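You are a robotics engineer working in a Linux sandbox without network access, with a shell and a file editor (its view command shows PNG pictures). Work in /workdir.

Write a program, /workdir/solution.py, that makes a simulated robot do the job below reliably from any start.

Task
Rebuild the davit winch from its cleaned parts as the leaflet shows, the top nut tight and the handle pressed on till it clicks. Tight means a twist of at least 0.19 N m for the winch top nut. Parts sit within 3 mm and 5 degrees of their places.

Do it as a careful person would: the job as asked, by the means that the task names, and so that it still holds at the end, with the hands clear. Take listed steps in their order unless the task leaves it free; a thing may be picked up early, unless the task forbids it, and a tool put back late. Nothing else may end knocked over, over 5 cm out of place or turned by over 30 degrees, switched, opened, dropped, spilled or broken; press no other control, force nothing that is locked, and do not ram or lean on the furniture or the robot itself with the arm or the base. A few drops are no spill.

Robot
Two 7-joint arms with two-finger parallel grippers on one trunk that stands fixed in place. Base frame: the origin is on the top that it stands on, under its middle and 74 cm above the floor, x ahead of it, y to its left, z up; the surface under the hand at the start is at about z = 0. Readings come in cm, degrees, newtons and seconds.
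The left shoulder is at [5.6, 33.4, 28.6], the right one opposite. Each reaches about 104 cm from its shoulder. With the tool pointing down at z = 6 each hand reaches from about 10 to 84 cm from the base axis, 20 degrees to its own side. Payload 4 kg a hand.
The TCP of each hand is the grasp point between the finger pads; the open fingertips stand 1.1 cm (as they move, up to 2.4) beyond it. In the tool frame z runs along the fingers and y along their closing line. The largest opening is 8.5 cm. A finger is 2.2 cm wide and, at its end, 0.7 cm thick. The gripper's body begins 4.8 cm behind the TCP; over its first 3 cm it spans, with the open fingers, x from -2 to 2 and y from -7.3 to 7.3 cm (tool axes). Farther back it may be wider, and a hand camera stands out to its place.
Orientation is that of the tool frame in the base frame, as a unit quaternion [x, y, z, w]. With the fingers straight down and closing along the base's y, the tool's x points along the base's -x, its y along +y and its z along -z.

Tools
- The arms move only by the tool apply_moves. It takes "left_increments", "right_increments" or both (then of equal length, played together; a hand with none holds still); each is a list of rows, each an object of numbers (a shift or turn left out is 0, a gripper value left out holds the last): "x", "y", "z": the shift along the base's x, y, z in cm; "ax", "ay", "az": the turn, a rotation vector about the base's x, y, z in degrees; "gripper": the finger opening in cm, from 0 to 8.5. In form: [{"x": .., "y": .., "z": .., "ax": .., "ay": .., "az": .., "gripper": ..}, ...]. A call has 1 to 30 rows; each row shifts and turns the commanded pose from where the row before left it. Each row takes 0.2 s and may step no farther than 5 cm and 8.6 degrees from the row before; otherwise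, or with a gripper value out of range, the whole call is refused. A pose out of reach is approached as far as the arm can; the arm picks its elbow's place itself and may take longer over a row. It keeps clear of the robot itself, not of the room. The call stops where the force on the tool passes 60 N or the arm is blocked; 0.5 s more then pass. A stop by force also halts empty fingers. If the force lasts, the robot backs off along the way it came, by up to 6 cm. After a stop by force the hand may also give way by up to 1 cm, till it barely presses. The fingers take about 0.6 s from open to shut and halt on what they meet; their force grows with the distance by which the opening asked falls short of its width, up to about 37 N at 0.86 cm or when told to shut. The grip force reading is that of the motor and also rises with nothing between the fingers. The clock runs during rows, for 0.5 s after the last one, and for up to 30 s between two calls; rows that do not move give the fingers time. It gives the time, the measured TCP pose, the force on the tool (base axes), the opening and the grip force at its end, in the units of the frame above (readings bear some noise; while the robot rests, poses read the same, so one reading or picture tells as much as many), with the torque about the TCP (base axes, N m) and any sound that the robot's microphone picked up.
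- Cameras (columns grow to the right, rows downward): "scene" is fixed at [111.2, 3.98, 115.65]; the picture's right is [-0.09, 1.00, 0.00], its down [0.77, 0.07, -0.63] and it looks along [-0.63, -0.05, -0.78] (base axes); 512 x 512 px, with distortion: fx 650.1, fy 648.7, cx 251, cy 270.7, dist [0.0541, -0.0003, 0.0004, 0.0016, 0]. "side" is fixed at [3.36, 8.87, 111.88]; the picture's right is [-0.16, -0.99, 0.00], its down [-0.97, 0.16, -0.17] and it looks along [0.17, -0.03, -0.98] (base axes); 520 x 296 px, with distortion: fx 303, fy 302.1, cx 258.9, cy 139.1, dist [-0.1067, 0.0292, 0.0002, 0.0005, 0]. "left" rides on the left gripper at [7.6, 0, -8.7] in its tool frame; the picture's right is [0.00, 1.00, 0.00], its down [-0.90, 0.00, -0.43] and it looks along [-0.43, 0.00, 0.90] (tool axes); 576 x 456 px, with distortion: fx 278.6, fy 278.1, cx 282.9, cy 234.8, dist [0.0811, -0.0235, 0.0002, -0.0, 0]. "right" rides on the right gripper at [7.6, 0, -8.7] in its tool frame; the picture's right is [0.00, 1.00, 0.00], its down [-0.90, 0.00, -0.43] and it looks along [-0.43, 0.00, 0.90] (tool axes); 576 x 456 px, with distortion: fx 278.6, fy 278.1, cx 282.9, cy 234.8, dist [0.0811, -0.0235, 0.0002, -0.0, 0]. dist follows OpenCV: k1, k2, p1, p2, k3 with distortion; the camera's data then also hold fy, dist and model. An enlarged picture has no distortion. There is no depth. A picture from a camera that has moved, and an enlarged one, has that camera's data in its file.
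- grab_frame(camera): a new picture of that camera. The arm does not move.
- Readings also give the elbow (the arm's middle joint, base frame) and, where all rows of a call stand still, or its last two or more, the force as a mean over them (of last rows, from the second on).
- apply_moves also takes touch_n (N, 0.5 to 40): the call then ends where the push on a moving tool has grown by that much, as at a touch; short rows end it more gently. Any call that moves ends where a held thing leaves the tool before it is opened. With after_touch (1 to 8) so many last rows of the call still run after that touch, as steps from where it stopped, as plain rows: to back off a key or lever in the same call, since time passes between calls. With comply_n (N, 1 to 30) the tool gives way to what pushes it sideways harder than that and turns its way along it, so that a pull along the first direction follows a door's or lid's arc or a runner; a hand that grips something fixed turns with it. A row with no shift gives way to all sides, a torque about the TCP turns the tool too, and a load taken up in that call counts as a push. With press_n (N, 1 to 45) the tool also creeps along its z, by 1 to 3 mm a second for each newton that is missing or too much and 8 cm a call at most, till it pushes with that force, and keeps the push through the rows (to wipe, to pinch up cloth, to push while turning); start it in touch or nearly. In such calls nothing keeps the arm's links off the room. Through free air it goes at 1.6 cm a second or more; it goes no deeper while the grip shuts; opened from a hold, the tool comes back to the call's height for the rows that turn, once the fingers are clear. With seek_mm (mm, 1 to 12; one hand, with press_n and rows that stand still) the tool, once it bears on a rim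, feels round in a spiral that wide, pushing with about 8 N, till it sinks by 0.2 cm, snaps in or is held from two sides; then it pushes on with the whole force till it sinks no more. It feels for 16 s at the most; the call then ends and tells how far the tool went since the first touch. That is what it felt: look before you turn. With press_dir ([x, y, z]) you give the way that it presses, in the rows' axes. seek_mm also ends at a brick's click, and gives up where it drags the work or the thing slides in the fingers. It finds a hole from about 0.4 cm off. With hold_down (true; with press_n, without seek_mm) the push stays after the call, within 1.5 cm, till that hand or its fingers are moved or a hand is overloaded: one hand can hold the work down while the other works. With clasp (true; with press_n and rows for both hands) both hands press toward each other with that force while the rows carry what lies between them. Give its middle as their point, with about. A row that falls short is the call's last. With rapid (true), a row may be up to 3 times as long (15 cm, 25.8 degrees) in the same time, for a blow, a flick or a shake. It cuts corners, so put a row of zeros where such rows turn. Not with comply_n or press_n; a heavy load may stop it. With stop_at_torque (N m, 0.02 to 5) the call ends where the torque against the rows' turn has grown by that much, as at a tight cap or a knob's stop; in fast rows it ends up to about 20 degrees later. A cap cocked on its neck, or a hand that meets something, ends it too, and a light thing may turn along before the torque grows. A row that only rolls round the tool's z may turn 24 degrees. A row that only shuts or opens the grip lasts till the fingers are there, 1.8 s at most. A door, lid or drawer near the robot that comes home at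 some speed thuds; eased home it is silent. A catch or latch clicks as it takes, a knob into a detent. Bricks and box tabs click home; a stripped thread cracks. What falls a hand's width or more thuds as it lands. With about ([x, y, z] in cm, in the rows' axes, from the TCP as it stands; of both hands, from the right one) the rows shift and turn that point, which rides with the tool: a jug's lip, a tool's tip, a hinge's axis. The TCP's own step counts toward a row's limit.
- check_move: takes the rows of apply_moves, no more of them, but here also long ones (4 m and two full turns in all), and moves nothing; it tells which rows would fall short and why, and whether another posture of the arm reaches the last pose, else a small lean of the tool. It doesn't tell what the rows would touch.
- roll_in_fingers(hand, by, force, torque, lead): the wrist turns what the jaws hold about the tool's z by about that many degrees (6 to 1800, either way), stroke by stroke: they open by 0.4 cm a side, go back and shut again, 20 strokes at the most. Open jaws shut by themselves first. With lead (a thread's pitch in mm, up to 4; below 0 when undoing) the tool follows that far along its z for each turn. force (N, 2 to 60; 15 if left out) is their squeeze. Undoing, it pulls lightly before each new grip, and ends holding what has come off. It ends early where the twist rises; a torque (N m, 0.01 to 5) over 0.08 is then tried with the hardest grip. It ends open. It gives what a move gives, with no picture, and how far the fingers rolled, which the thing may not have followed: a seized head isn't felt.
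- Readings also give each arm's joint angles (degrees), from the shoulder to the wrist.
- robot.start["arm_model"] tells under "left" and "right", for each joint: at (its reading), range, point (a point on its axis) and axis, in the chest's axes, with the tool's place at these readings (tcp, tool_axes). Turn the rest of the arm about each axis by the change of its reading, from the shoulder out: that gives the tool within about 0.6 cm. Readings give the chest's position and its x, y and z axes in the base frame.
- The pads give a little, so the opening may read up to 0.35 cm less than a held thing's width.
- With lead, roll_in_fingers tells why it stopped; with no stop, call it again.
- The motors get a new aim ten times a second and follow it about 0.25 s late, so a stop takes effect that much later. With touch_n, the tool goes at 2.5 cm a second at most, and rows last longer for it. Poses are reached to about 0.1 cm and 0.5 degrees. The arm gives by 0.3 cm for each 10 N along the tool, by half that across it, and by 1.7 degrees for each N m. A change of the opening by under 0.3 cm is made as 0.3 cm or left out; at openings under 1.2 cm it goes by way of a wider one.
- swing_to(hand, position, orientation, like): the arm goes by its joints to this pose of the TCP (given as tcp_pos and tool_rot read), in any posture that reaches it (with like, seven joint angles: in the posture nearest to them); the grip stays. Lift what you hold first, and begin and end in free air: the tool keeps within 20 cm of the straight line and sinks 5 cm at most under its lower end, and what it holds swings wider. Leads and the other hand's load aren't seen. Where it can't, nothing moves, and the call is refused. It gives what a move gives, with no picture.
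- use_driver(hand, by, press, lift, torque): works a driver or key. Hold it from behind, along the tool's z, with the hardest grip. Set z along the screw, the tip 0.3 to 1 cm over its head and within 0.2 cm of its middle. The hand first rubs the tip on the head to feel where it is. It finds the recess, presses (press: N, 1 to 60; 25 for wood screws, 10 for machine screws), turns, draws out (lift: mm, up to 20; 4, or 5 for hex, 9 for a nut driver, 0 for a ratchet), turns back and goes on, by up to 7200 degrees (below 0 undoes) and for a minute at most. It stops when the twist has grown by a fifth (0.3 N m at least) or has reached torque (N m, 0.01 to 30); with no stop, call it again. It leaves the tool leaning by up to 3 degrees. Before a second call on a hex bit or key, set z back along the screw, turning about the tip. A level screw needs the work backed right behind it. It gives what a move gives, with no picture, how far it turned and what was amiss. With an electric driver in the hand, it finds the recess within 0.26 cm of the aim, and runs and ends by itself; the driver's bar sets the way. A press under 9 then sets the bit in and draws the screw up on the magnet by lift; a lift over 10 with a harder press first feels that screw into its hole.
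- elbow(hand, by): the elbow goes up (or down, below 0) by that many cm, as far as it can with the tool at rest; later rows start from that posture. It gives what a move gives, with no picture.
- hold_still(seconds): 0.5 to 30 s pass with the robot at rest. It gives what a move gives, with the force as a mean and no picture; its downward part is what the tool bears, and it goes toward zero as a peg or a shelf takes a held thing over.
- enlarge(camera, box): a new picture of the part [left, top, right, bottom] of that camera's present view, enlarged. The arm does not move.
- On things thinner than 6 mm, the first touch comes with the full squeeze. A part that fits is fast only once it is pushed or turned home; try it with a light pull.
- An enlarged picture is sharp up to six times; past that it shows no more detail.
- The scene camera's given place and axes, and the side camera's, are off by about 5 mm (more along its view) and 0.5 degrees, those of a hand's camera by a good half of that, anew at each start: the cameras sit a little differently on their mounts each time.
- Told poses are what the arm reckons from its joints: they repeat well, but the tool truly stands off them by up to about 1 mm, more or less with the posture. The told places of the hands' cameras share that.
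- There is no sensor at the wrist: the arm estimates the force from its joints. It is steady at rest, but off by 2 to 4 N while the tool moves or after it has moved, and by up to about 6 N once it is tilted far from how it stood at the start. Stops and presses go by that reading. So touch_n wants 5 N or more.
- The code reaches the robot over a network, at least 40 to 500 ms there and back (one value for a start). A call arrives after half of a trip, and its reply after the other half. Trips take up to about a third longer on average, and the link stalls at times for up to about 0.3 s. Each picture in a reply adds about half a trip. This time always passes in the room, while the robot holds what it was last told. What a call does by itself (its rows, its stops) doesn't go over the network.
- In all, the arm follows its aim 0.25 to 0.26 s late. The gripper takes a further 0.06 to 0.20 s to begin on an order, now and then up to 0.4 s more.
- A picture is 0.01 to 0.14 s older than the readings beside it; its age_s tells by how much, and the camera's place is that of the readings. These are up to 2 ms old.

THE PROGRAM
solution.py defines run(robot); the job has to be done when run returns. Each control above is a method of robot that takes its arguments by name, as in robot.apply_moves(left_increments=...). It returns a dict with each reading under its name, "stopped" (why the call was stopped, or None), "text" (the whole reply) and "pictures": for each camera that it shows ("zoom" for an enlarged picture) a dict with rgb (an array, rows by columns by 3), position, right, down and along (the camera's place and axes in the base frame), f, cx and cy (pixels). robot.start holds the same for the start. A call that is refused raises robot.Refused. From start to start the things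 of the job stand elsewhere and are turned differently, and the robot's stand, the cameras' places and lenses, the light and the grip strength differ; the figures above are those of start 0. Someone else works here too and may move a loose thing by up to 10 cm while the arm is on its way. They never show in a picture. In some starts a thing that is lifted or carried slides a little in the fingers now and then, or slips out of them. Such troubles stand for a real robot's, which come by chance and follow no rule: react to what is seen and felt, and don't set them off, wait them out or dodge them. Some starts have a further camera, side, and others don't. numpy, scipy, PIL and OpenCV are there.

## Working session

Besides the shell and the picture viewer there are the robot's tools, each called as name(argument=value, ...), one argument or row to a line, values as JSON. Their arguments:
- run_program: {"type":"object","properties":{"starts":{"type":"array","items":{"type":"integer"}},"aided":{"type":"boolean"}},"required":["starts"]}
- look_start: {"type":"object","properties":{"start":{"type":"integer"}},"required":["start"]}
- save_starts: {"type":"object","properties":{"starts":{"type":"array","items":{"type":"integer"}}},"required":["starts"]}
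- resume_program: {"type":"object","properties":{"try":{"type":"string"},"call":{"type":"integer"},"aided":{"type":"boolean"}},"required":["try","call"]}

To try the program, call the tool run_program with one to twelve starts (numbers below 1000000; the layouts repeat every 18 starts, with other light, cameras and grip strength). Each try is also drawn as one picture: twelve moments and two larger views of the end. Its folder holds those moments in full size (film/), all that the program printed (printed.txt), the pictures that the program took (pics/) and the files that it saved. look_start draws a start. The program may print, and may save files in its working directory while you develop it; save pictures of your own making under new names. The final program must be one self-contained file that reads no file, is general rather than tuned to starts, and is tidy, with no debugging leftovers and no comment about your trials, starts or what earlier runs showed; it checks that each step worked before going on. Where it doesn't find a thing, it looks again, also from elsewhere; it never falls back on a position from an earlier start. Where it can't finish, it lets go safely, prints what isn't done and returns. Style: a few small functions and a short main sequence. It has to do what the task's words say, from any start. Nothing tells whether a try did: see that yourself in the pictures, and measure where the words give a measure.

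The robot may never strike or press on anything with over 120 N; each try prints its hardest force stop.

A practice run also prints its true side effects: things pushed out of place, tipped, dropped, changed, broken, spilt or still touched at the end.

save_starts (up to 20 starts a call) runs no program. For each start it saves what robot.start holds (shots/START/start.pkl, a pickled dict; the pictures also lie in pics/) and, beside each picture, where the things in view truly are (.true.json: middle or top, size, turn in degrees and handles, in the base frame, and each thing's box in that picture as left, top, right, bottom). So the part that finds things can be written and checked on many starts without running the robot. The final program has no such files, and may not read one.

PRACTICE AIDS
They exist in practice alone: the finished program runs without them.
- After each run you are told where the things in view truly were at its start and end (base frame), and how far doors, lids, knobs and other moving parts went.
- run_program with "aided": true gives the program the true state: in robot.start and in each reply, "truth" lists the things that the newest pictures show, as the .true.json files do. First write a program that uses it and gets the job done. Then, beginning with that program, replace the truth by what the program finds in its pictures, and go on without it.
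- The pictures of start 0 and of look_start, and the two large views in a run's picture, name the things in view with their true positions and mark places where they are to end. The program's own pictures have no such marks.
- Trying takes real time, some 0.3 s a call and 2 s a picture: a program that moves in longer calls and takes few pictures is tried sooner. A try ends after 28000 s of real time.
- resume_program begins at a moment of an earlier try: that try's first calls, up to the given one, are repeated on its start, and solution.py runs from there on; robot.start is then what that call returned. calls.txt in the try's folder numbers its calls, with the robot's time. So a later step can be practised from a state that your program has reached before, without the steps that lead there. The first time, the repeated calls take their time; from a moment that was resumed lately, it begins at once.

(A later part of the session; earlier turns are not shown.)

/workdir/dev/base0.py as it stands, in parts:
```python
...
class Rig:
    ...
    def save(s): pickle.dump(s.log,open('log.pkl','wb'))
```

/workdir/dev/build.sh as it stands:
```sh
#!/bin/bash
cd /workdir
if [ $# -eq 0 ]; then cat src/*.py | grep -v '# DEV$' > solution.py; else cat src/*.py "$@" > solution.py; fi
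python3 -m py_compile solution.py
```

```bash
cd /workdir && L=runs/056_start202/log.txt; (sed -n 49,56p $L; echo; sed -n 141,149p $L; echo; sed -n 183,190p $L; echo; sed -n 327,340p $L; echo; sed -n 377,390p $L; echo; sed -n 449,464p $L) | cut -c1-175
```

```text
    play left 4 {'touch_n': 14} 601.20 [32.48 26.34  6.12] [-3.4  2.2  2. ] 3.46 None 
    play left 1 {} 602.00 [32.51 26.33  6.14] [-2.9  1.8  1.6] 3.46 None 
    play left 4 {'touch_n': 9} 603.50 [32.49 26.36  3.85] [-3.8  2.8  1.5] 3.46 None 
    play left 1 {} 604.60 [32.5  26.36  3.87] [-3.5  3.  -0.5] 2.43 None 
  gripped 2.43 2.65
    play left 3 {'touch_n': 25} 606.10 [32.43 26.41  6.08] [-2.7  1.4 -0.9] 2.43 None 
    play left 4 {} 607.60 [32.44 26.37 22.65] [-3.2  0.8  1.1] 0.00 stopped in row 4 (left hand): the held thing left the tool; the commanded pose is now the measured one thud
TROUBLE the small gear is not in the fingers call 86

    play left 1 {} 794.70 [16.9  32.96  5.36] [-3.5  1.1  0.2] 3.46 None 
    play left 1 {} 795.50 [16.79 32.86  5.22] [-1.2  0.2  0.7] 3.46 None 
    play left 1 {} 796.30 [16.91 32.98  5.23] [-2.3  2.   1.6] 3.46 None 
    play left 1 {} 797.10 [16.81 32.97  5.31] [-1.3  0.9  1.2] 3.46 None 
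    play left 4 {'touch_n': 9} 798.70 [16.84 32.88  3.06] [-4.9  1.9  0.8] 3.46 None 
    play left 1 {} 799.70 [16.84 32.87  3.06] [-4.8  1.5  1.4] 2.43 None 
  gripped 2.43 2.68
    play left 3 {'touch_n': 25} 801.50 [16.88 32.97  5.32] [-3.1  0.5  0.1] 0.00 stopped in row 3 (left hand): the held thing left the tool; the commanded pose is now the meas
TROUBLE the small gear is not in the fingers call 192

    play left 1 {} 892.60 [17.2  32.8   5.13] [-4.4  1.   0.4] 3.50 None 
    play left 4 {'touch_n': 9} 894.00 [17.12 32.86  2.97] [-4.8  0.6  2.3] 3.50 None 
    play left 1 {} 895.10 [17.13 32.86  2.97] [-4.9  0.6  2.4] 2.43 None 
  gripped 2.43 2.65
    play left 3 {'touch_n': 25} 896.50 [17.15 32.88  5.16] [-3.3  2.2  1.6] 2.43 None 
    play left 4 {} 897.90 [17.14 32.85 22.26] [-3.   1.8  1.2] 2.39 None 
    play left 30 {} 902.60 [26.62 30.45 22.28] [-1.4  0.6  0.8] 0.00 stopped in row 21 (left hand): the held thing left the tool; the commanded pose is now the measured one th
TROUBLE the small gear is not in the fingers call 258

    play left 1 {} 1193.20 [15.92 37.95  8.56] [-4.3  2.1  1.7] 3.23 None 
  found 407 pawl 0.63 [15.67 37.98  0.48] lean 90 yaw -158 None | pawlL:0.63 pawlL:0.63 pawlL:0.63 ev 2.32
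    play left 4 {'touch_n': 14} 1203.90 [16.05 38.04  4.69] [-5.4  2.   2.6] 3.23 None 
    play left 1 {} 1204.70 [16.04 38.14  4.78] [-4.   2.2  2. ] 3.23 None 
    play left 1 {} 1205.50 [15.98 38.05  4.66] [-4.4  1.   0.3] 3.23 None 
    play left 1 {} 1206.30 [15.98 38.14  4.71] [-3.5  1.3  1.5] 3.23 None 
    play left 1 {} 1207.10 [16.1  38.15  4.71] [-4.3  1.4  0.7] 3.23 None 
    play left 4 {'touch_n': 9} 1208.50 [16.01 38.    2.56] [-3.8 -0.6  2. ] 3.23 None 
    play left 1 {} 1209.90 [16.01 38.01  2.57] [-3.8 -0.5  2.5] 2.43 None 
  gripped 2.43 2.45
    play left 3 {'touch_n': 25} 1211.40 [16.   38.14  4.74] [-5.   2.4 -0.1] 2.43 None 
    play left 4 {} 1212.80 [15.97 38.14 22.03] [-3.7  1.   1.4] 2.43 None 
    play left 30 {} 1216.90 [26.5  32.48 21.94] [-1.5  0.6 -1.5] 0.00 stopped in row 18 (left hand): the held thing left the tool; the commanded pose is now the measured one t
TROUBLE the pawl is not in the fingers call 418

PLAN aside pawl right 10.46 [20.88 22.3   1.68] tilt 10 w 2.45 yaw -180 -39 [37.31 20.    3.51] call 494 t 1296.00
    play left 28 {} 1322.50 [19.99 78.06 35.89] [-2.3  0.8 -0.2] 3.19 None 
    play right 24 {} 1328.00 [21.74 22.31 21.92] [0.8 0.8 0.4] 3.38 None 
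    play right 13 {'touch_n': 20} 1333.40 [21.74 22.27  9.87] [0.2 0.5 0.8] 3.38 None 
    play right 1 {} 1334.70 [21.76 22.25  9.87] [0.1 0.5 0.7] 3.12 None 
  found 501 pawl 0.66 [20.84 22.35  1.67] lean 90 yaw -180 None | pawlL:0.66 pawlL:0.66 pawlL:0.66 ev 2.64
    play right 4 {'touch_n': 14} 1338.60 [21.81 22.34  6.03] [1.  1.6 0.5] 3.12 None 
    play right 1 {} 1339.40 [21.69 22.34  6.15] [0.4 1.6 0.4] 3.12 None 
    play right 4 {'touch_n': 9} 1340.90 [21.68 22.34  3.79] [0.4 1.9 0. ] 3.12 None 
    play right 1 {} 1341.90 [21.67 22.34  3.91] [0.5 2.4 0.1] 2.43 None 
  gripped 2.43 2.45
    play right 3 {'touch_n': 25} 1343.40 [21.86 22.36  6.04] [ 0.1  1.4 -0.8] 2.43 None 
    play right 4 {} 1344.70 [21.79 22.33 18.94] [ 1.1  0.8 -0.5] 0.00 stopped in row 4 (right hand): the held thing left the tool; the commanded pose is now the measured one 
TROUBLE the pawl is not in the fingers call 507

PLAN aside pawl right 20.32 [19.57 24.61  1.82] tilt 0 w 2.44 yaw -161 -71 [27.07 26.9   3.84] call 622 t 1516.30
    play right 1 {} 1524.50 [19.82 24.71 10.55] [0.6 0.4 0.7] 3.19 None 
    play right 2 {'touch_n': 20} 1525.80 [21.09 25.09  9.69] [-0.5 -0.9 -1.2] 3.19 None 
    play right 1 {} 1526.60 [21.05 25.13  9.68] [-0.4 -0.8 -1.1] 3.19 None 
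  found 627 pawl 0.63 [19.56 24.61  1.82] lean 103 yaw -57 None | pawlL:0.63 pawlL:0.40 pawl:0.24 ev 3.33
    play right 4 {'touch_n': 14} 1535.70 [21.12 25.11  5.94] [ 0.5 -0.4 -0.3] 3.19 None 
    play right 1 {} 1536.50 [21.14 25.17  6.04] [ 0.2 -0.7 -0.8] 3.19 None 
    play right 1 {} 1537.30 [21.06 25.07  5.91] [-0.4 -0.9 -0.7] 3.19 None 
    play right 1 {} 1538.10 [21.07 25.19  5.96] [-0.3 -0.8 -0.6] 3.19 None 
    play right 4 {'touch_n': 9} 1539.50 [21.01 25.1   3.81] [0.5 0.3 0. ] 3.19 None 
    play right 1 {} 1540.50 [21.03 25.09  3.82] [0.6 0.1 0.5] 2.43 None 
  gripped 2.43 2.44
    play right 3 {'touch_n': 25} 1542.10 [21.13 25.15  5.97] [-1.1 -0.4 -0.8] 2.43 None 
    play right 4 {} 1543.50 [21.07 25.18 22.  ] [-0.5 -0.3 -2.7] 2.43 None 
    play right 21 {} 1545.10 [25.69 12.87 22.05] [-0.5 -0.2  0.1] 0.00 stopped in row 5 (right hand): the held thing left the tool; the commanded pose is now the measured one 
TROUBLE the pawl is not in the fingers call 637
```

```bash
cd /workdir && dev/build.sh && python3 dev/lint.py | grep -v "unused local" | head -5; grep -n "log(\|log_\|dump(\|DEV\|truth" solution.py | head; diff tmp/final_053.py solution.py; cp solution.py tmp/final_057.py; rm -rf src_run057; cp -r src src_run057
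```

```text
unused globals {'run'}
stored never read set()
1622 lines; longest 145
['    def is_open(self, points):', '        return self.is_open(part.middle) and not any(clashes)', '        view.free &= bench.is_open(view.ground(np.dstack(np.meshgrid(*map(np.arange, view.size))), 0.7))']
594c594
<     """A part in the hand: its pose there, its width between the pads, and the tool's pose when it was taken."""
---
>     """A part in the hand: its pose there, its width, the tool's pose when it was taken, and the opening below which it is lost."""
598a599
>     least: float = 0.5
672c673
<         if self.load and (self.opening < 0.5 or "left the tool" in (self.reply["stopped"] or "")):
---
>         if self.load and (self.opening < self.load.least or "left the tool" in (self.reply["stopped"] or "")):
867c868
<         self.arm, self.base, self.leaflet, self.step = None, None, None, STEPS[0]
---
>         self.arm, self.base, self.tray, self.leaflet, self.step = None, None, None, None, STEPS[0]
873c874
<         x, y, _ = apply(inv(self.base), points).T
---
>         (x, y, _), (tray_x, tray_y, _) = (apply(inv(pose), points).T for pose in (self.base, self.tray))
877c878
<                   (np.hypot(x - 10, y + 32) < 1.7, 2.1), ((abs(x) < 17) & (abs(y) < 39.6), TRAY_TOP)]
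---
>                   (np.hypot(tray_x - 10, tray_y + 32) < 1.7, 2.1), ((abs(tray_x) < 17) & (abs(tray_y) < 39.6), TRAY_TOP)]
882c883
<         return [(PEDESTAL.shape, self.base), (TRAY_RIM, self.base), (LEAFLET, self.leaflet), *self.posts,
---
>         return [(PEDESTAL.shape, self.base), (TRAY_RIM, self.tray), (LEAFLET, self.leaflet), *self.posts,
886c887
<         return np.vstack([apply(pose, shape.cloud) for shape, pose in self.things(*without) + [(PLATE_STAND, self.base)]])
---
>         return np.vstack([apply(pose, shape.cloud) for shape, pose in self.things(*without) + [(PLATE_STAND, self.tray)]])
890c891
<         (x, y, _), leaflet = np.moveaxis(apply(inv(self.base), points), -1, 0), apply(inv(self.leaflet), points)
---
>         (x, y, _), leaflet = np.moveaxis(apply(inv(self.tray), points), -1, 0), apply(inv(self.leaflet), points)
895c896
<         shape, placed = part.kind.shape, inv(self.base) @ part.pose
---
>         shape, placed = part.kind.shape, inv(self.tray) @ part.pose
899c900
<         clashes.append(lean_of(placed) > 45 and PEDESTAL.shape.encloses(apply(placed, shape.cloud)))
---
>         clashes.append(lean_of(placed) > 45 and PEDESTAL.shape.encloses(apply(inv(self.base) @ part.pose, shape.cloud)))
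971,972c972,973
<     view = arm.inspect(apply(bench.base, (22, 0, 8)), 100, 47, 180, 28, 15)
<     poses = [fit(view, LEAFLET, bench.base @ shift(x, y, -TRAY_TOP) @ turn(y=29.5), (1, 0.05, 1, 2), 0.7)
---
>     view = arm.inspect(apply(bench.tray, (22, 0, 8)), 100, 47, 180, 28, 15)
>     poses = [fit(view, LEAFLET, bench.tray @ shift(x, y, -TRAY_TOP) @ turn(y=29.5), (1, 0.05, 1, 2), 0.7)
978c979
<     """Find the pedestal and the leaflet, and calibrate both cameras."""
---
>     """Find the pedestal, which stands in the middle of the tray, and the leaflet, and calibrate both cameras."""
986a988
>             bench.tray = bench.base
992a995,1008
> def follow_pedestal(bench, arm):
>     """Look whether the pedestal has been moved, and if so note where it now stands with the fitted parts."""
>     view = arm.inspect(bench.base[:3, 3], 46, 40, 180, 0, 12)
>     guesses = [guess @ turn(z=90 * round(yaw_of(inv(guess) @ bench.base) / 90)) for _, guess in search(view, DECK, np.eye(4), 90, TRAY_TOP)]
>     pose = max((fit(view, DECK, guess, RESTING, 0.3) for guess in guesses + [bench.base]), key=lambda pose: support(view, DECK, pose))
>     view, seats = arm.look(pose[:3, 3], 26), {part: inv(bench.base) @ part.pose for part in bench.parts if part.seated}
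>     view.screens += [(part.kind.shape, pose @ seats[part] if part.seated else part.pose) for part in bench.parts]
>     pose = levelled(fit(view, PEDESTAL.shape, pose, RESTING), TRAY_TOP)
>     if norm(difference(bench.base, pose) * (5, 5, 0, 0, 0, 1)) > 1 and support(view, PEDESTAL.shape, pose) > LIKELY:
>         bench.base = pose
>         for part, seat in seats.items():
>             part.pose = pose @ seat
> 
> 
1129c1145
<     cells = [(apply(bench.base, (x, y, 0)), yaw, tilt, wide) for x, tilt in ((9, 5), (-15, -10)) for y in (31, 0, -31)]
---
>     cells = [(apply(bench.tray, (x, y, 0)), yaw, tilt, wide) for x, tilt in ((9, 5), (-15, -10)) for y in (31, 0, -31)]
1132c1148
<         cells += [(arm.shoulder * (0.5, 1, 0), 90, 35, wide), (apply(bench.base, (25, 33 * arm.side, 0)), 180, 25, wide)]
---
>         cells += [(arm.shoulder * (0.5, 1, 0), 90, 35, wide), (apply(bench.tray, (25, 33 * arm.side, 0)), 180, 25, wide)]
1134c1150
<         across = point[1] - bench.base[1, 3]
---
>         across = point[1] - bench.tray[1, 3]
1259c1275
<         if tight < 0.1 or close < 0.4 or apply(inv(self.bench.base), corners)[:, 0].max() > TABLE_END:
---
>         if tight < 0.1 or close < 0.4 or apply(inv(self.bench.tray), corners)[:, 0].max() > TABLE_END:
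1296c1312
<         spots = [self.bench.base @ shift(x, y) for x in range(-10, 13, 2) for y in range(-32, 33, 2)]
---
>         spots = [self.bench.tray @ shift(x, y) for x in range(-10, 13, 2) for y in range(-32, 33, 2)]
1479c1495
<     """Lower the held part over its pin or shaft, until it rests at the goal."""
---
>     """Lower the held part over its pin or shaft, until it rests at the goal. Fingers that lose it here may shut on the shaft."""
1481a1498
>         arm.load.least = 0.85 * arm.opening
1548c1565
<     """Free the working hand after a mishap: what it still holds goes back to where it was taken."""
---
>     """After a mishap, put back what the working hand still holds, and check on the pedestal."""
1551c1568,1569
<     if arm.load and norm(difference(arm.pose, arm.load.origin)[:3]) > 0.5 and arm.opening > 0.5:
---
>     arm.rest()
>     if arm.load and norm(difference(arm.pose, arm.load.origin)[:3]) > 0.5 and arm.opening > arm.load.least:
1557a1576,1577
>     with suppress(Trouble):
>         follow_pedestal(bench, arm)
```

run_program(
  starts=[213,214,215,216,217,219,220,221,222,223,225,227],
)

```text
start 213: the program ran to its end; ended at 1501 s after 771 calls; force stops 0; side effects: none; picture: runs/057_start213/film.png
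truly, at the start (base frame, cm): large winch gear middle [25.6, 15.4, 1.9], turned -90.0 degrees; small winch gear middle [16.7, 23.9, 0.7], turned 160.0 degrees; small winch gear middle [31.0, 38.4, 1.9], turned -117.0 degrees; small winch gear middle [22.1, 32.2, 1.9], turned 8.0 degrees; gear carrier middle [43.2, 20.4, 2.2], turned 31.0 degrees; winch pawl middle [47.2, -2.3, 1.9], turned -59.0 degrees; winch pawl middle [19.2, 36.9, 2.2], turned -148.0 degrees; winch pawl middle [22.8, 37.8, 1.9], turned -118.0 degrees; roller bearing middle [48.4, 30.7, 2.5], turned 5.0 degrees; bearing spacer middle [50.4, 34.8, 2.0], turned -91.0 degrees; roller bearing middle [42.7, 30.5, 2.5], turned -67.0 degrees; winch drum middle [43.1, -17.6, 6.4], turned -90.0 degrees; winch top plate middle [45.6, -30.6, 2.3], turned -90.0 degrees; winch top nut middle [34.6, -40.7, 0.6], turned -7.0 degrees; winch handle middle [25.6, -21.1, 4.9], turned -90.0 degrees; winch pedestal middle [35.6, 1.4, 9.1], turned -90.0 degrees
truly, at the end (base frame, cm): large winch gear middle [35.6, 1.4, 3.9], turned -106.0 degrees; small winch gear middle [33.9, -1.4, 3.9], turned 145.0 degrees; small winch gear middle [33.9, 4.2, 3.9], turned 153.0 degrees; small winch gear middle [38.8, 1.4, 3.9], turned 3.0 degrees; gear carrier middle [35.6, 1.4, 5.6], turned 30.0 degrees; winch pawl middle [37.3, 4.2, 5.8], turned 150.0 degrees; winch pawl middle [32.3, 1.5, 5.8], turned -91.0 degrees; roller bearing middle [35.6, 1.4, 12.0], turned 4.0 degrees; bearing spacer middle [35.6, 1.4, 9.9], turned -52.0 degrees; roller bearing middle [35.6, 1.4, 7.8], turned -96.0 degrees; winch drum middle [35.6, 1.5, 8.4], turned -91.0 degrees; winch top plate middle [35.6, 1.4, 13.9], turned -90.0 degrees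; winch top nut middle [35.6, 1.4, 14.7], turned -55.0 degrees; winch handle middle [35.5, -6.1, 19.2], turned -90.0 degrees
truly, parts that move: watermaker seacock turns from 0 (shut) to 90 (open) degrees: -0 at the start, -0 to -0 on the way, -0 at the end
Trying again: the pawl is not in the fingers.
Trying again: the spacer is not in the fingers.
The winch is rebuilt: the top nut is tight and the handle has clicked.

start 214: the program ran to its end; ended at 1563 s after 612 calls; force stops 0; side effects: none; picture: runs/057_start214/film.png
truly, at the start (base frame, cm): large winch gear middle [25.6, 15.4, 1.9], turned -90.0 degrees; small winch gear middle [26.9, 34.8, 1.9], turned 86.0 degrees; small winch gear middle [21.2, 40.2, 2.2], turned 85.0 degrees; small winch gear middle [23.4, 33.4, 1.9], turned -130.0 degrees; gear carrier middle [44.1, 17.9, 2.2], turned -78.0 degrees; winch pawl middle [43.6, -6.3, 1.9], turned 96.0 degrees; winch pawl middle [16.8, 27.9, 0.7], turned 93.0 degrees; winch pawl middle [28.8, 29.6, 1.9], turned 84.0 degrees; roller bearing middle [42.4, 31.9, 2.5], turned 17.0 degrees; bearing spacer middle [36.7, 35.9, 2.0], turned -164.0 degrees; roller bearing middle [55.1, 33.2, 1.3], turned 46.0 degrees; winch drum middle [43.1, -17.6, 6.4], turned -90.0 degrees; winch top plate middle [45.6, -30.6, 2.3], turned -90.0 degrees; winch top nut middle [37.1, -30.6, 1.8], turned -90.0 degrees; winch handle middle [25.6, -21.1, 4.9], turned -90.0 degrees; winch pedestal middle [35.6, 1.4, 9.1], turned -90.0 degrees
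truly, at the end (base frame, cm): large winch gear middle [35.6, 1.4, 3.9], turned -106.0 degrees; small winch gear middle [34.0, 4.3, 3.9], turned -72.0 degrees; small winch gear middle [34.0, -1.4, 3.9], turned -101.0 degrees; small winch gear middle [38.8, 1.4, 3.9], turned -154.0 degrees; gear carrier middle [35.6, 1.4, 5.6], turned -90.0 degrees; winch pawl middle [37.3, 4.2, 5.8], turned 150.0 degrees; roller bearing middle [35.6, 1.4, 7.8], turned 15.0 degrees; bearing spacer middle [35.6, 1.4, 9.9], turned -165.0 degrees; roller bearing middle [35.6, 1.4, 12.0], turned 45.0 degrees; winch drum middle [35.6, 1.5, 8.4], turned -87.0 degrees; winch top plate middle [35.6, 1.4, 13.9], turned -90.0 degrees; winch top nut middle [35.6, 1.4, 14.7], turned -136.0 degrees; winch handle middle [35.6, -6.1, 19.2], turned -90.0 degrees
The winch is rebuilt: the top nut is tight and the handle has clicked.

start 215: the program ran to its end; ended at 1576 s after 649 calls; force stops 0; side effects: none; picture: runs/057_start215/film.png
truly, at the start (base frame, cm): large winch gear middle [25.6, 15.4, 1.9], turned -90.0 degrees; small winch gear middle [20.9, 35.3, 1.9], turned -168.0 degrees; small winch gear middle [32.2, 38.9, 1.9], turned 90.0 degrees; small winch gear middle [16.2, 7.2, 0.7], turned 146.0 degrees; gear carrier middle [44.1, 17.9, 2.2], turned -78.0 degrees; winch pawl middle [49.2, 3.6, 1.9], turned 33.0 degrees; winch pawl middle [29.6, 29.2, 1.9], turned 178.0 degrees; winch pawl middle [22.0, 31.3, 1.9], turned -85.0 degrees; roller bearing middle [47.7, 28.8, 2.5], turned 178.0 degrees; bearing spacer middle [37.5, 35.3, 2.0], turned -91.0 degrees; roller bearing middle [55.4, 38.3, 1.3], turned -156.0 degrees; winch drum middle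 [43.1, -17.6, 6.4], turned -90.0 degrees; winch top plate middle [45.6, -30.6, 2.3], turned -90.0 degrees; winch top nut middle [37.1, -25.0, 1.8], turned -29.0 degrees; winch handle middle [25.6, -21.1, 4.9], turned -90.0 degrees; winch pedestal middle [35.6, 1.4, 9.1], turned -90.0 degrees
truly, at the end (base frame, cm): large winch gear middle [35.6, 1.4, 3.9], turned -106.0 degrees; small winch gear middle [34.0, 4.2, 3.9], turned -25.0 degrees; small winch gear middle [38.9, 1.4, 3.9], turned 3.0 degrees; small winch gear middle [33.9, -1.4, 3.9], turned 33.0 degrees; gear carrier middle [35.6, 1.4, 5.6], turned -90.0 degrees; winch pawl middle [32.3, 1.5, 5.8], turned -88.0 degrees; winch pawl middle [37.3, 4.2, 5.8], turned 151.0 degrees; winch pawl middle [37.2, -1.5, 5.8], turned 30.0 degrees; roller bearing middle [35.6, 1.4, 7.8], turned -165.0 degrees; bearing spacer middle [35.6, 1.4, 9.9], turned -83.0 degrees; roller bearing middle [35.6, 1.4, 12.0], turned -150.0 degrees; winch drum middle [35.7, 1.5, 8.4], turned -86.0 degrees; winch top plate middle [35.6, 1.4, 13.9], turned -90.0 degrees; winch top nut middle [35.6, 1.4, 14.7], turned -73.0 degrees; winch handle middle [35.7, -6.1, 19.2], turned -90.0 degrees
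Trying again: the spacer is not where it should be.
The winch is rebuilt: the top nut is tight and the handle has clicked.

start 216: the program ran to its end; ended at 1870 s after 719 calls; force stops 0; side effects: none; picture: runs/057_start216/film.png
truly, at the start (base frame, cm): large winch gear middle [25.6, 5.4, 1.9], turned -90.0 degrees; small winch gear middle [35.0, 21.1, 1.9], turned 118.0 degrees; small winch gear middle [15.6, 21.4, 0.7], turned 147.0 degrees; small winch gear middle [22.8, 28.5, 1.9], turned 144.0 degrees; gear carrier middle [44.1, 7.9, 2.2], turned -78.0 degrees; winch pawl middle [45.1, -1.4, 1.9], turned -6.0 degrees; winch pawl middle [30.0, 28.1, 1.7], turned -146.0 degrees; winch pawl middle [23.6, 17.9, 1.9], turned 79.0 degrees; roller bearing middle [46.6, 18.6, 2.5], turned -19.0 degrees; bearing spacer middle [33.3, 27.1, 2.0], turned -143.0 degrees; roller bearing middle [46.5, 25.1, 2.5], turned -15.0 degrees; winch drum middle [43.1, -27.6, 6.4], turned -90.0 degrees; winch top plate middle [45.6, -40.6, 2.3], turned -90.0 degrees; winch top nut middle [36.0, -40.6, 1.8], turned 14.0 degrees; winch handle middle [25.6, -31.1, 4.9], turned -90.0 degrees; winch pedestal middle [35.6, -8.6, 9.1], turned -90.0 degrees
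truly, at the end (base frame, cm): large winch gear middle [35.6, -8.6, 3.9], turned 38.0 degrees; small winch gear middle [38.8, -8.6, 3.9], turned 138.0 degrees; small winch gear middle [33.9, -5.8, 3.9], turned -49.0 degrees; gear carrier middle [35.6, -8.6, 5.6], turned -90.0 degrees; winch pawl middle [32.3, -8.6, 5.8], turned -91.0 degrees; winch pawl middle [37.2, -11.5, 5.8], turned 31.0 degrees; roller bearing middle [35.6, -8.6, 7.8], turned -7.0 degrees; bearing spacer middle [35.6, -8.6, 9.9], turned -142.0 degrees; roller bearing middle [35.6, -8.6, 12.0], turned -23.0 degrees; winch drum middle [35.5, -8.5, 8.4], turned -87.0 degrees; winch top plate middle [35.6, -8.6, 13.9], turned -90.0 degrees; winch top nut middle [35.6, -8.6, 14.7], turned -30.0 degrees; winch handle middle [35.5, -16.1, 19.2], turned -91.0 degrees; watermaker pressure knob middle [59.9, -81.0, 39.0], turned to 0.0 degrees (shut 0.0, open 180.0)
truly, parts that move: watermaker pressure knob turns from 0 (shut) to 180 (open) degrees: 0 at the start, 0 to 0 on the way, 0 at the end
The winch is rebuilt: the top nut is tight and the handle has clicked.

start 217: the program ran to its end; ended at 1925 s after 857 calls; force stops 0; side effects: none; picture: runs/057_start217/film.png
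truly, at the start (base frame, cm): large winch gear middle [15.8, 15.0, 0.7], turned -147.0 degrees; small winch gear middle [21.9, 43.8, 1.9], turned -15.0 degrees; small winch gear middle [16.8, 8.5, 0.7], turned -77.0 degrees; small winch gear middle [28.2, 26.5, 1.9], turned -136.0 degrees; gear carrier middle [43.4, 22.9, 2.2], turned -135.0 degrees; winch pawl middle [49.4, 10.0, 1.9], turned 5.0 degrees; winch pawl middle [16.3, 30.6, 0.7], turned 140.0 degrees; winch pawl middle [16.2, 40.2, 0.7], turned 20.0 degrees; roller bearing middle [45.6, 33.4, 2.5], turned -90.0 degrees; bearing spacer middle [39.8, 41.6, 2.0], turned 36.0 degrees; roller bearing middle [46.6, 40.4, 2.5], turned -90.0 degrees; winch drum middle [44.0, -8.4, 6.4], turned -163.0 degrees; winch top plate middle [45.6, -25.6, 2.3], turned -90.0 degrees; winch top nut middle [36.4, -26.6, 1.8], turned 140.0 degrees; winch handle middle [25.6, -16.1, 4.9], turned -90.0 degrees; winch pedestal middle [35.6, 6.4, 9.1], turned -90.0 degrees
truly, at the end (base frame, cm): large winch gear middle [35.6, 6.4, 3.9], turned 67.0 degrees; small winch gear middle [33.9, 9.2, 3.9], turned 176.0 degrees; small winch gear middle [34.0, 3.6, 3.9], turned -79.0 degrees; small winch gear middle [38.9, 6.4, 3.9], turned -110.0 degrees; gear carrier middle [35.6, 6.4, 5.6], turned -91.0 degrees; winch pawl middle [37.4, 9.2, 5.8], turned 151.0 degrees; winch pawl middle [32.3, 6.5, 5.8], turned -90.0 degrees; roller bearing middle [35.6, 6.4, 7.8], turned -89.0 degrees; bearing spacer middle [35.6, 6.4, 9.9], turned 22.0 degrees; roller bearing middle [35.6, 6.4, 12.0], turned -90.0 degrees; winch drum middle [35.7, 6.5, 8.4], turned -165.0 degrees; winch top plate middle [35.6, 6.4, 13.9], turned -90.0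 degrees; winch top nut middle [35.6, 6.4, 14.7], turned 90.0 degrees; winch handle middle [35.6, -1.1, 19.2], turned -90.0 degrees
Trying again: the large gear is not in the fingers.
Trying again: the small gear is not in the fingers.
Trying again: the small gear is not in the fingers.
Trying again: the drum is not in the fingers.
The winch is rebuilt: the top nut is tight and the handle has clicked.

start 219: the program ran to its end; ended at 2173 s after 991 calls; force stops 0; side effects: none; picture: runs/057_start219/film.png
truly, at the start (base frame, cm): large winch gear middle [25.6, 15.4, 1.9], turned -90.0 degrees; small winch gear middle [21.1, 26.9, 1.9], turned -164.0 degrees; small winch gear middle [30.9, 38.2, 1.9], turned -150.0 degrees; small winch gear middle [20.9, 36.2, 1.9], turned 44.0 degrees; gear carrier middle [44.1, 17.9, 2.2], turned -78.0 degrees; winch pawl middle [47.5, 4.8, 1.9], turned 15.0 degrees; winch pawl middle [17.0, 21.4, 0.7], turned -118.0 degrees; winch pawl middle [30.6, 34.6, 1.9], turned -7.0 degrees; roller bearing middle [42.1, 31.4, 2.5], turned 16.0 degrees; bearing spacer middle [48.8, 37.7, 2.0], turned 168.0 degrees; roller bearing middle [42.8, 38.1, 2.5], turned -67.0 degrees; winch drum middle [43.1, -17.6, 6.4], turned -90.0 degrees; winch top plate middle [45.6, -30.6, 2.3], turned -90.0 degrees; winch top nut middle [37.1, -30.6, 1.8], turned -90.0 degrees; winch handle middle [25.6, -21.1, 4.9], turned -90.0 degrees; winch pedestal middle [35.6, 1.4, 9.1], turned -90.0 degrees
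truly, at the end (base frame, cm): large winch gear middle [35.6, 1.5, 3.9], turned -106.0 degrees; small winch gear middle [38.8, 1.4, 3.9], turned -154.0 degrees; small winch gear middle [34.0, 4.3, 3.9], turned 63.0 degrees; small winch gear middle [34.0, -1.4, 3.9], turned -57.0 degrees; gear carrier middle [35.6, 1.5, 5.6], turned -90.0 degrees; winch pawl middle [32.3, 1.5, 5.8], turned -90.0 degrees; winch pawl middle [37.1, -1.4, 5.8], turned 30.0 degrees; winch pawl middle [37.3, 4.3, 5.8], turned 151.0 degrees; roller bearing middle [35.6, 1.4, 7.8], turned 15.0 degrees; bearing spacer middle [35.6, 1.4, 9.9], turned -164.0 degrees; roller bearing middle [35.6, 1.4, 12.0], turned -52.0 degrees; winch drum middle [35.5, 1.4, 8.4], turned -89.0 degrees; winch top plate middle [35.6, 1.4, 13.9], turned -90.0 degrees; winch top nut middle [35.6, 1.4, 14.7], turned -143.0 degrees; winch handle middle [35.6, -6.1, 19.2], turned -90.0 degrees
truly, parts that move: watermaker pressure knob turns from 0 (shut) to 180 (open) degrees: 0 at the start, 0 to 0 on the way, 0 at the end
Trying again: the handle is not in the fingers.
Trying again: no handle is within reach.
Trying again: no steady way to the handle was found.
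Trying again: the handle is not in the fingers.
Trying again: no handle is within reach.
The winch is rebuilt: the top nut is tight and the handle has clicked.

start 220: the program ran to its end; ended at 1656 s after 778 calls; force stops 0; side effects: none; picture: runs/057_start220/film.png
truly, at the start (base frame, cm): large winch gear middle [25.6, 15.4, 1.9], turned -90.0 degrees; small winch gear middle [16.7, 33.0, 0.7], turned 23.0 degrees; small winch gear middle [25.9, 40.0, 2.2], turned 163.0 degrees; small winch gear middle [31.4, 25.9, 1.9], turned 14.0 degrees; gear carrier middle [44.1, 17.9, 2.2], turned -78.0 degrees; winch pawl middle [49.4, 9.7, 1.9], turned 21.0 degrees; winch pawl middle [20.2, 26.6, 1.9], turned 47.0 degrees; winch pawl middle [15.7, 38.0, 0.5], turned -68.0 degrees; roller bearing middle [47.7, 29.6, 2.5], turned -55.0 degrees; bearing spacer middle [32.8, 35.4, 2.0], turned 9.0 degrees; roller bearing middle [41.6, 39.4, 2.7], turned -149.0 degrees; winch drum middle [44.8, -12.1, 6.4], turned 176.0 degrees; winch top plate middle [45.6, -30.6, 2.3], turned -90.0 degrees; winch top nut middle [35.6, -25.1, 1.8], turned 119.0 degrees; winch handle middle [25.6, -21.1, 4.9], turned -90.0 degrees; winch leaflet middle [63.8, -9.4, 13.3], turned -89.0 degrees
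truly, at the end (base frame, cm): large winch gear middle [35.6, 1.4, 3.9], turned -105.0 degrees; small winch gear middle [34.0, -1.4, 3.9], turned 11.0 degrees; small winch gear middle [34.0, 4.2, 3.9], turned 17.0 degrees; small winch gear middle [38.8, 1.4, 3.9], turned 26.0 degrees; gear carrier middle [35.6, 1.4, 5.6], turned -90.0 degrees; winch pawl middle [37.3, 4.3, 5.8], turned 149.0 degrees; winch pawl middle [32.3, 1.5, 5.8], turned -91.0 degrees; roller bearing middle [35.6, 1.4, 7.8], turned -53.0 degrees; bearing spacer middle [35.6, 1.4, 9.9], turned -22.0 degrees; roller bearing middle [35.6, 1.4, 12.0], turned -150.0 degrees; winch drum middle [35.6, 1.5, 8.4], turned 174.0 degrees; winch top plate middle [35.6, 1.4, 13.9], turned -90.0 degrees; winch top nut middle [35.6, 1.4, 14.7], turned 69.0 degrees; winch handle middle [35.6, -6.1, 19.2], turned -90.0 degrees
Trying again: the small gear is not in the fingers.
Trying again: the pawl is not in the fingers.
Trying again: the handle is not in the fingers.
The winch is rebuilt: the top nut is tight and the handle has clicked.

start 221: the program ran to its end; ended at 1601 s after 760 calls; force stops 0; side effects: none; picture: runs/057_start221/film.png
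truly, at the start (base frame, cm): large winch gear middle [10.2, -10.0, 0.7], turned 77.0 degrees; small winch gear middle [11.2, 26.0, 0.7], turned -37.0 degrees; small winch gear middle [27.5, 27.0, 1.9], turned 94.0 degrees; small winch gear middle [23.1, 26.8, 1.9], turned -149.0 degrees; gear carrier middle [37.8, 8.0, 2.2], turned 107.0 degrees; winch pawl middle [28.7, 6.2, 1.9], turned -20.0 degrees; winch pawl middle [15.1, 21.0, 1.9], turned -93.0 degrees; winch pawl middle [15.5, 0.2, 1.9], turned -86.0 degrees; roller bearing middle [40.3, 19.5, 2.5], turned -11.0 degrees; bearing spacer middle [33.6, 21.2, 2.0], turned -173.0 degrees; roller bearing middle [50.9, 17.0, 1.3], turned 3.0 degrees; winch drum middle [38.7, -25.7, 6.4], turned -5.0 degrees; winch top plate middle [40.6, -40.6, 2.3], turned -90.0 degrees; winch top nut middle [30.5, -35.6, 1.8], turned -59.0 degrees; winch handle middle [20.6, -31.1, 4.9], turned -90.0 degrees; winch pedestal middle [30.6, -8.6, 9.1], turned -90.0 degrees
truly, at the end (base frame, cm): large winch gear middle [30.6, -8.6, 3.9], turned -48.0 degrees; small winch gear middle [29.0, -11.4, 3.9], turned -57.0 degrees; small winch gear middle [28.9, -5.8, 3.9], turned -4.0 degrees; small winch gear middle [33.9, -8.6, 3.9], turned -155.0 degrees; gear carrier middle [30.6, -8.6, 5.6], turned -91.0 degrees; winch pawl middle [32.4, -5.8, 5.8], turned 150.0 degrees; roller bearing middle [30.6, -8.6, 7.8], turned 1.0 degrees; bearing spacer middle [30.6, -8.6, 9.9], turned 180.0 degrees; roller bearing middle [30.6, -8.6, 12.0], turned -1.0 degrees; winch drum middle [30.6, -8.5, 8.4], turned -6.0 degrees; winch top plate middle [30.6, -8.6, 13.9], turned -89.0 degrees; winch top nut middle [30.6, -8.6, 14.7], turned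 -108.0 degrees; winch handle middle [30.6, -16.1, 19.2], turned -90.0 degrees
The winch is rebuilt: the top nut is tight and the handle has clicked.

start 222: the program ran to its end; ended at 1475 s after 688 calls; force stops 0; side effects: none; picture: runs/057_start222/film.png
truly, at the start (base frame, cm): large winch gear middle [16.1, 32.0, 0.7], turned 32.0 degrees; small winch gear middle [21.8, 39.2, 1.9], turned 117.0 degrees; small winch gear middle [31.6, 27.0, 1.9], turned -80.0 degrees; small winch gear middle [27.3, 34.5, 1.9], turned 50.0 degrees; gear carrier middle [41.2, 19.6, 2.2], turned -179.0 degrees; winch pawl middle [46.3, 7.8, 1.9], turned 78.0 degrees; winch pawl middle [16.9, 4.2, 0.7], turned -55.0 degrees; winch pawl middle [33.6, 29.7, 1.9], turned 30.0 degrees; roller bearing middle [55.0, 35.3, 1.3], turned 94.0 degrees; bearing spacer middle [39.3, 38.5, 2.0], turned -46.0 degrees; roller bearing middle [47.8, 39.6, 2.8], turned 140.0 degrees; winch drum middle [43.1, -17.6, 6.4], turned -90.0 degrees; winch top plate middle [45.6, -30.6, 2.3], turned -90.0 degrees; winch top nut middle [55.1, -30.7, 0.6], turned 100.0 degrees; winch handle middle [25.6, -21.1, 4.9], turned -90.0 degrees; winch leaflet middle [63.4, -2.1, 13.3], turned -89.0 degrees
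truly, at the end (base frame, cm): large winch gear middle [35.6, 1.4, 3.9], turned 24.0 degrees; small winch gear middle [34.0, -1.5, 3.9], turned -79.0 degrees; small winch gear middle [38.8, 1.4, 3.9], turned -109.0 degrees; small winch gear middle [34.0, 4.2, 3.9], turned -92.0 degrees; gear carrier middle [35.6, 1.4, 5.6], turned 149.0 degrees; winch pawl middle [37.3, 4.2, 5.8], turned 150.0 degrees; roller bearing middle [35.6, 1.4, 12.0], turned 91.0 degrees; bearing spacer middle [35.6, 1.4, 9.9], turned -31.0 degrees; roller bearing middle [35.6, 1.4, 7.8], turned 166.0 degrees; winch drum middle [35.7, 1.4, 8.4], turned -89.0 degrees; winch top plate middle [35.6, 1.4, 13.9], turned -90.0 degrees; winch top nut middle [35.6, 1.4, 14.7], turned 56.0 degrees; winch handle middle [35.6, -6.1, 19.2], turned -90.0 degrees
Trying again: the pawl is not in the fingers.
The winch is rebuilt: the top nut is tight and the handle has clicked.

start 223: the program ran to its end; ended at 1608 s after 737 calls; force stops 0; side effects: none; picture: runs/057_start223/film.png
truly, at the start (base frame, cm): large winch gear middle [16.1, 30.7, 0.7], turned 65.0 degrees; small winch gear middle [16.8, 10.5, 0.7], turned 5.0 degrees; small winch gear middle [23.9, 37.9, 1.9], turned -124.0 degrees; small winch gear middle [15.8, 25.0, 0.7], turned -151.0 degrees; gear carrier middle [44.1, 17.9, 2.2], turned -78.0 degrees; winch pawl middle [33.7, 16.2, 1.9], turned -20.0 degrees; winch pawl middle [16.1, -1.6, 0.5], turned 78.0 degrees; winch pawl middle [26.6, 38.1, 1.9], turned 148.0 degrees; roller bearing middle [43.0, 28.7, 2.5], turned -27.0 degrees; bearing spacer middle [38.4, 38.4, 2.0], turned -137.0 degrees; roller bearing middle [46.6, 35.4, 2.5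], turned -90.0 degrees; winch drum middle [43.1, -17.6, 6.4], turned -90.0 degrees; winch top plate middle [45.6, -30.6, 2.3], turned -90.0 degrees; winch top nut middle [37.0, -26.1, 1.8], turned 31.0 degrees; winch handle middle [25.6, -21.1, 4.9], turned -90.0 degrees; winch leaflet middle [64.2, -3.8, 13.3], turned -89.0 degrees
truly, at the end (base frame, cm): large winch gear middle [35.6, 1.4, 3.9], turned -92.0 degrees; small winch gear middle [34.0, -1.4, 3.9], turned 11.0 degrees; small winch gear middle [33.9, 4.2, 3.9], turned -27.0 degrees; small winch gear middle [38.9, 1.4, 3.9], turned -154.0 degrees; gear carrier middle [35.6, 1.4, 5.6], turned -91.0 degrees; winch pawl middle [32.3, 1.5, 5.8], turned -91.0 degrees; winch pawl middle [37.4, 4.2, 5.8], turned 149.0 degrees; roller bearing middle [35.6, 1.4, 7.8], turned -31.0 degrees; bearing spacer middle [35.6, 1.4, 9.9], turned -135.0 degrees; roller bearing middle [35.6, 1.4, 12.0], turned -75.0 degrees; winch drum middle [35.7, 1.5, 8.4], turned -91.0 degrees; winch top plate middle [35.6, 1.4, 13.9], turned -90.0 degrees; winch top nut middle [35.6, 1.4, 14.7], turned -16.0 degrees; winch handle middle [35.5, -6.1, 19.2], turned -90.0 degrees
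The winch is rebuilt: the top nut is tight and the handle has clicked.

start 225: the program ran to its end; ended at 1396 s after 647 calls; force stops 0; side effects: none; picture: runs/057_start225/film.png
truly, at the start (base frame, cm): large winch gear middle [15.9, 18.7, 0.7], turned -124.0 degrees; small winch gear middle [25.3, 39.4, 1.9], turned 89.0 degrees; small winch gear middle [16.3, 31.8, 0.7], turned -92.0 degrees; small winch gear middle [29.9, 36.8, 1.9], turned -166.0 degrees; gear carrier middle [44.1, 22.9, 2.2], turned -78.0 degrees; winch pawl middle [33.7, 21.2, 1.9], turned -20.0 degrees; winch pawl middle [24.1, 43.7, 1.9], turned -36.0 degrees; winch pawl middle [17.0, 25.1, 0.7], turned 69.0 degrees; roller bearing middle [45.6, 33.4, 2.5], turned -90.0 degrees; bearing spacer middle [35.1, 43.0, 2.0], turned 14.0 degrees; roller bearing middle [47.6, 43.8, 2.5], turned 57.0 degrees; winch drum middle [43.1, -12.6, 6.4], turned -90.0 degrees; winch top plate middle [45.6, -25.6, 2.3], turned -90.0 degrees; winch top nut middle [37.6, -25.6, 1.8], turned 159.0 degrees; winch handle middle [25.6, -16.1, 4.9], turned -90.0 degrees; winch pedestal middle [35.6, 6.4, 9.1], turned -90.0 degrees
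truly, at the end (base frame, cm): large winch gear middle [35.7, 6.4, 3.9], turned -135.0 degrees; small winch gear middle [38.8, 6.4, 3.9], turned 116.0 degrees; small winch gear middle [34.0, 3.6, 3.9], turned -169.0 degrees; small winch gear middle [34.0, 9.2, 3.9], turned -4.0 degrees; gear carrier middle [35.6, 6.4, 5.6], turned -90.0 degrees; winch pawl middle [37.4, 9.2, 5.8], turned 151.0 degrees; winch pawl middle [32.3, 6.6, 5.8], turned -90.0 degrees; winch pawl middle [37.2, 3.5, 5.8], turned 30.0 degrees; roller bearing middle [35.6, 6.4, 7.8], turned -90.0 degrees; bearing spacer middle [35.6, 6.4, 9.9], turned 14.0 degrees; roller bearing middle [35.6, 6.4, 12.0], turned 68.0 degrees; winch drum middle [35.7, 6.5, 8.4], turned -91.0 degrees; winch top plate middle [35.6, 6.4, 13.9], turned -91.0 degrees; winch top nut middle [35.6, 6.4, 14.7], turned 114.0 degrees; winch handle middle [35.6, -1.1, 19.2], turned -90.0 degrees
The winch is rebuilt: the top nut is tight and the handle has clicked.

start 227: the program ran to its end; ended at 1823 s after 835 calls; force stops 0; side effects: none; picture: runs/057_start227/film.png
truly, at the start (base frame, cm): large winch gear middle [25.0, 9.0, 1.9], turned -90.0 degrees; small winch gear middle [47.0, 28.9, 2.4], turned 55.0 degrees; small winch gear middle [28.0, 31.9, 1.9], turned 72.0 degrees; small winch gear middle [23.7, 28.9, 2.4], turned 102.0 degrees; gear carrier middle [43.5, 11.5, 2.2], turned -78.0 degrees; winch pawl middle [33.1, 9.8, 1.9], turned -20.0 degrees; winch pawl middle [27.5, 28.1, 1.9], turned -162.0 degrees; winch pawl middle [33.0, 23.3, 1.9], turned 30.0 degrees; roller bearing middle [42.3, 29.4, 2.5], turned -141.0 degrees; bearing spacer middle [54.6, 26.6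, 0.8], turned 56.0 degrees; roller bearing middle [33.1, 32.4, 2.5], turned 101.0 degrees; winch drum middle [42.5, -24.0, 6.4], turned -90.0 degrees; winch top plate middle [45.0, -37.0, 2.3], turned -90.0 degrees; winch top nut middle [55.3, -30.8, 0.6], turned 51.0 degrees; winch handle middle [25.0, -27.5, 4.9], turned -90.0 degrees; winch pedestal middle [35.0, -5.0, 9.1], turned -90.0 degrees
truly, at the end (base frame, cm): large winch gear middle [35.0, -5.0, 3.9], turned 38.0 degrees; small winch gear middle [33.4, -2.2, 3.9], turned 131.0 degrees; small winch gear middle [38.3, -5.0, 3.9], turned -160.0 degrees; small winch gear middle [33.4, -7.8, 3.9], turned 162.0 degrees; gear carrier middle [35.0, -5.0, 5.6], turned -90.0 degrees; winch pawl middle [31.7, -5.0, 5.8], turned -91.0 degrees; winch pawl middle [36.6, -7.9, 5.8], turned 30.0 degrees; winch pawl middle [36.8, -2.2, 5.8], turned 152.0 degrees; roller bearing middle [35.0, -5.0, 7.8], turned -127.0 degrees; bearing spacer middle [35.0, -5.0, 9.9], turned 35.0 degrees; roller bearing middle [35.0, -5.0, 12.0], turned 96.0 degrees; winch drum middle [35.1, -5.0, 8.4], turned -88.0 degrees; winch top plate middle [35.0, -5.0, 13.9], turned -91.0 degrees; winch top nut middle [35.0, -5.0, 14.7], turned -9.0 degrees; winch handle middle [34.9, -12.5, 19.2], turned -91.0 degrees
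Trying again: the small gear is not in the fingers.
Trying again: the small gear is not in the fingers.
Trying again: no steady way to the pawl was found.
Trying again: the pawl is not in the fingers.
Trying again: the pawl is not in the fingers.
The winch is rebuilt: the top nut is tight and the handle has clicked.
```

```bash
cd /workdir; python3 - <<'EOF'
import glob
from PIL import Image, ImageDraw
fs = [sorted(glob.glob(d + '/film/*.png'))[-1] for d in sorted(glob.glob('runs/057_start*'))]
W = Image.new('RGB', (3 * 640, 4 * 400))
for i, f in enumerate(fs):
    im = Image.open(f).convert('RGB').crop((120, 125, 520, 375)).resize((640, 400), Image.LANCZOS)
    ImageDraw.Draw(im).text((4, 4), f.split('/')[1], fill=(255, 255, 0)); W.paste(im, (i % 3 * 640, i // 3 * 400))
W.save('tmp/a.png')
EOF
cmp solution.py runs/057_start213/solution.py && echo "solution.py is the tested file"; grep -c "not in the fingers" runs/057_start*/printed.txt; grep -n "open(\|pickle\|truth\|DEV" solution.py | grep -v is_open
```

```text
solution.py is the tested file
runs/057_start213/printed.txt:2
runs/057_start214/printed.txt:0
runs/057_start215/printed.txt:0
runs/057_start216/printed.txt:0
runs/057_start217/printed.txt:4
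runs/057_start219/printed.txt:2
runs/057_start220/printed.txt:3
runs/057_start221/printed.txt:0
runs/057_start222/printed.txt:1
runs/057_start223/printed.txt:0
runs/057_start225/printed.txt:0
runs/057_start227/printed.txt:4
```

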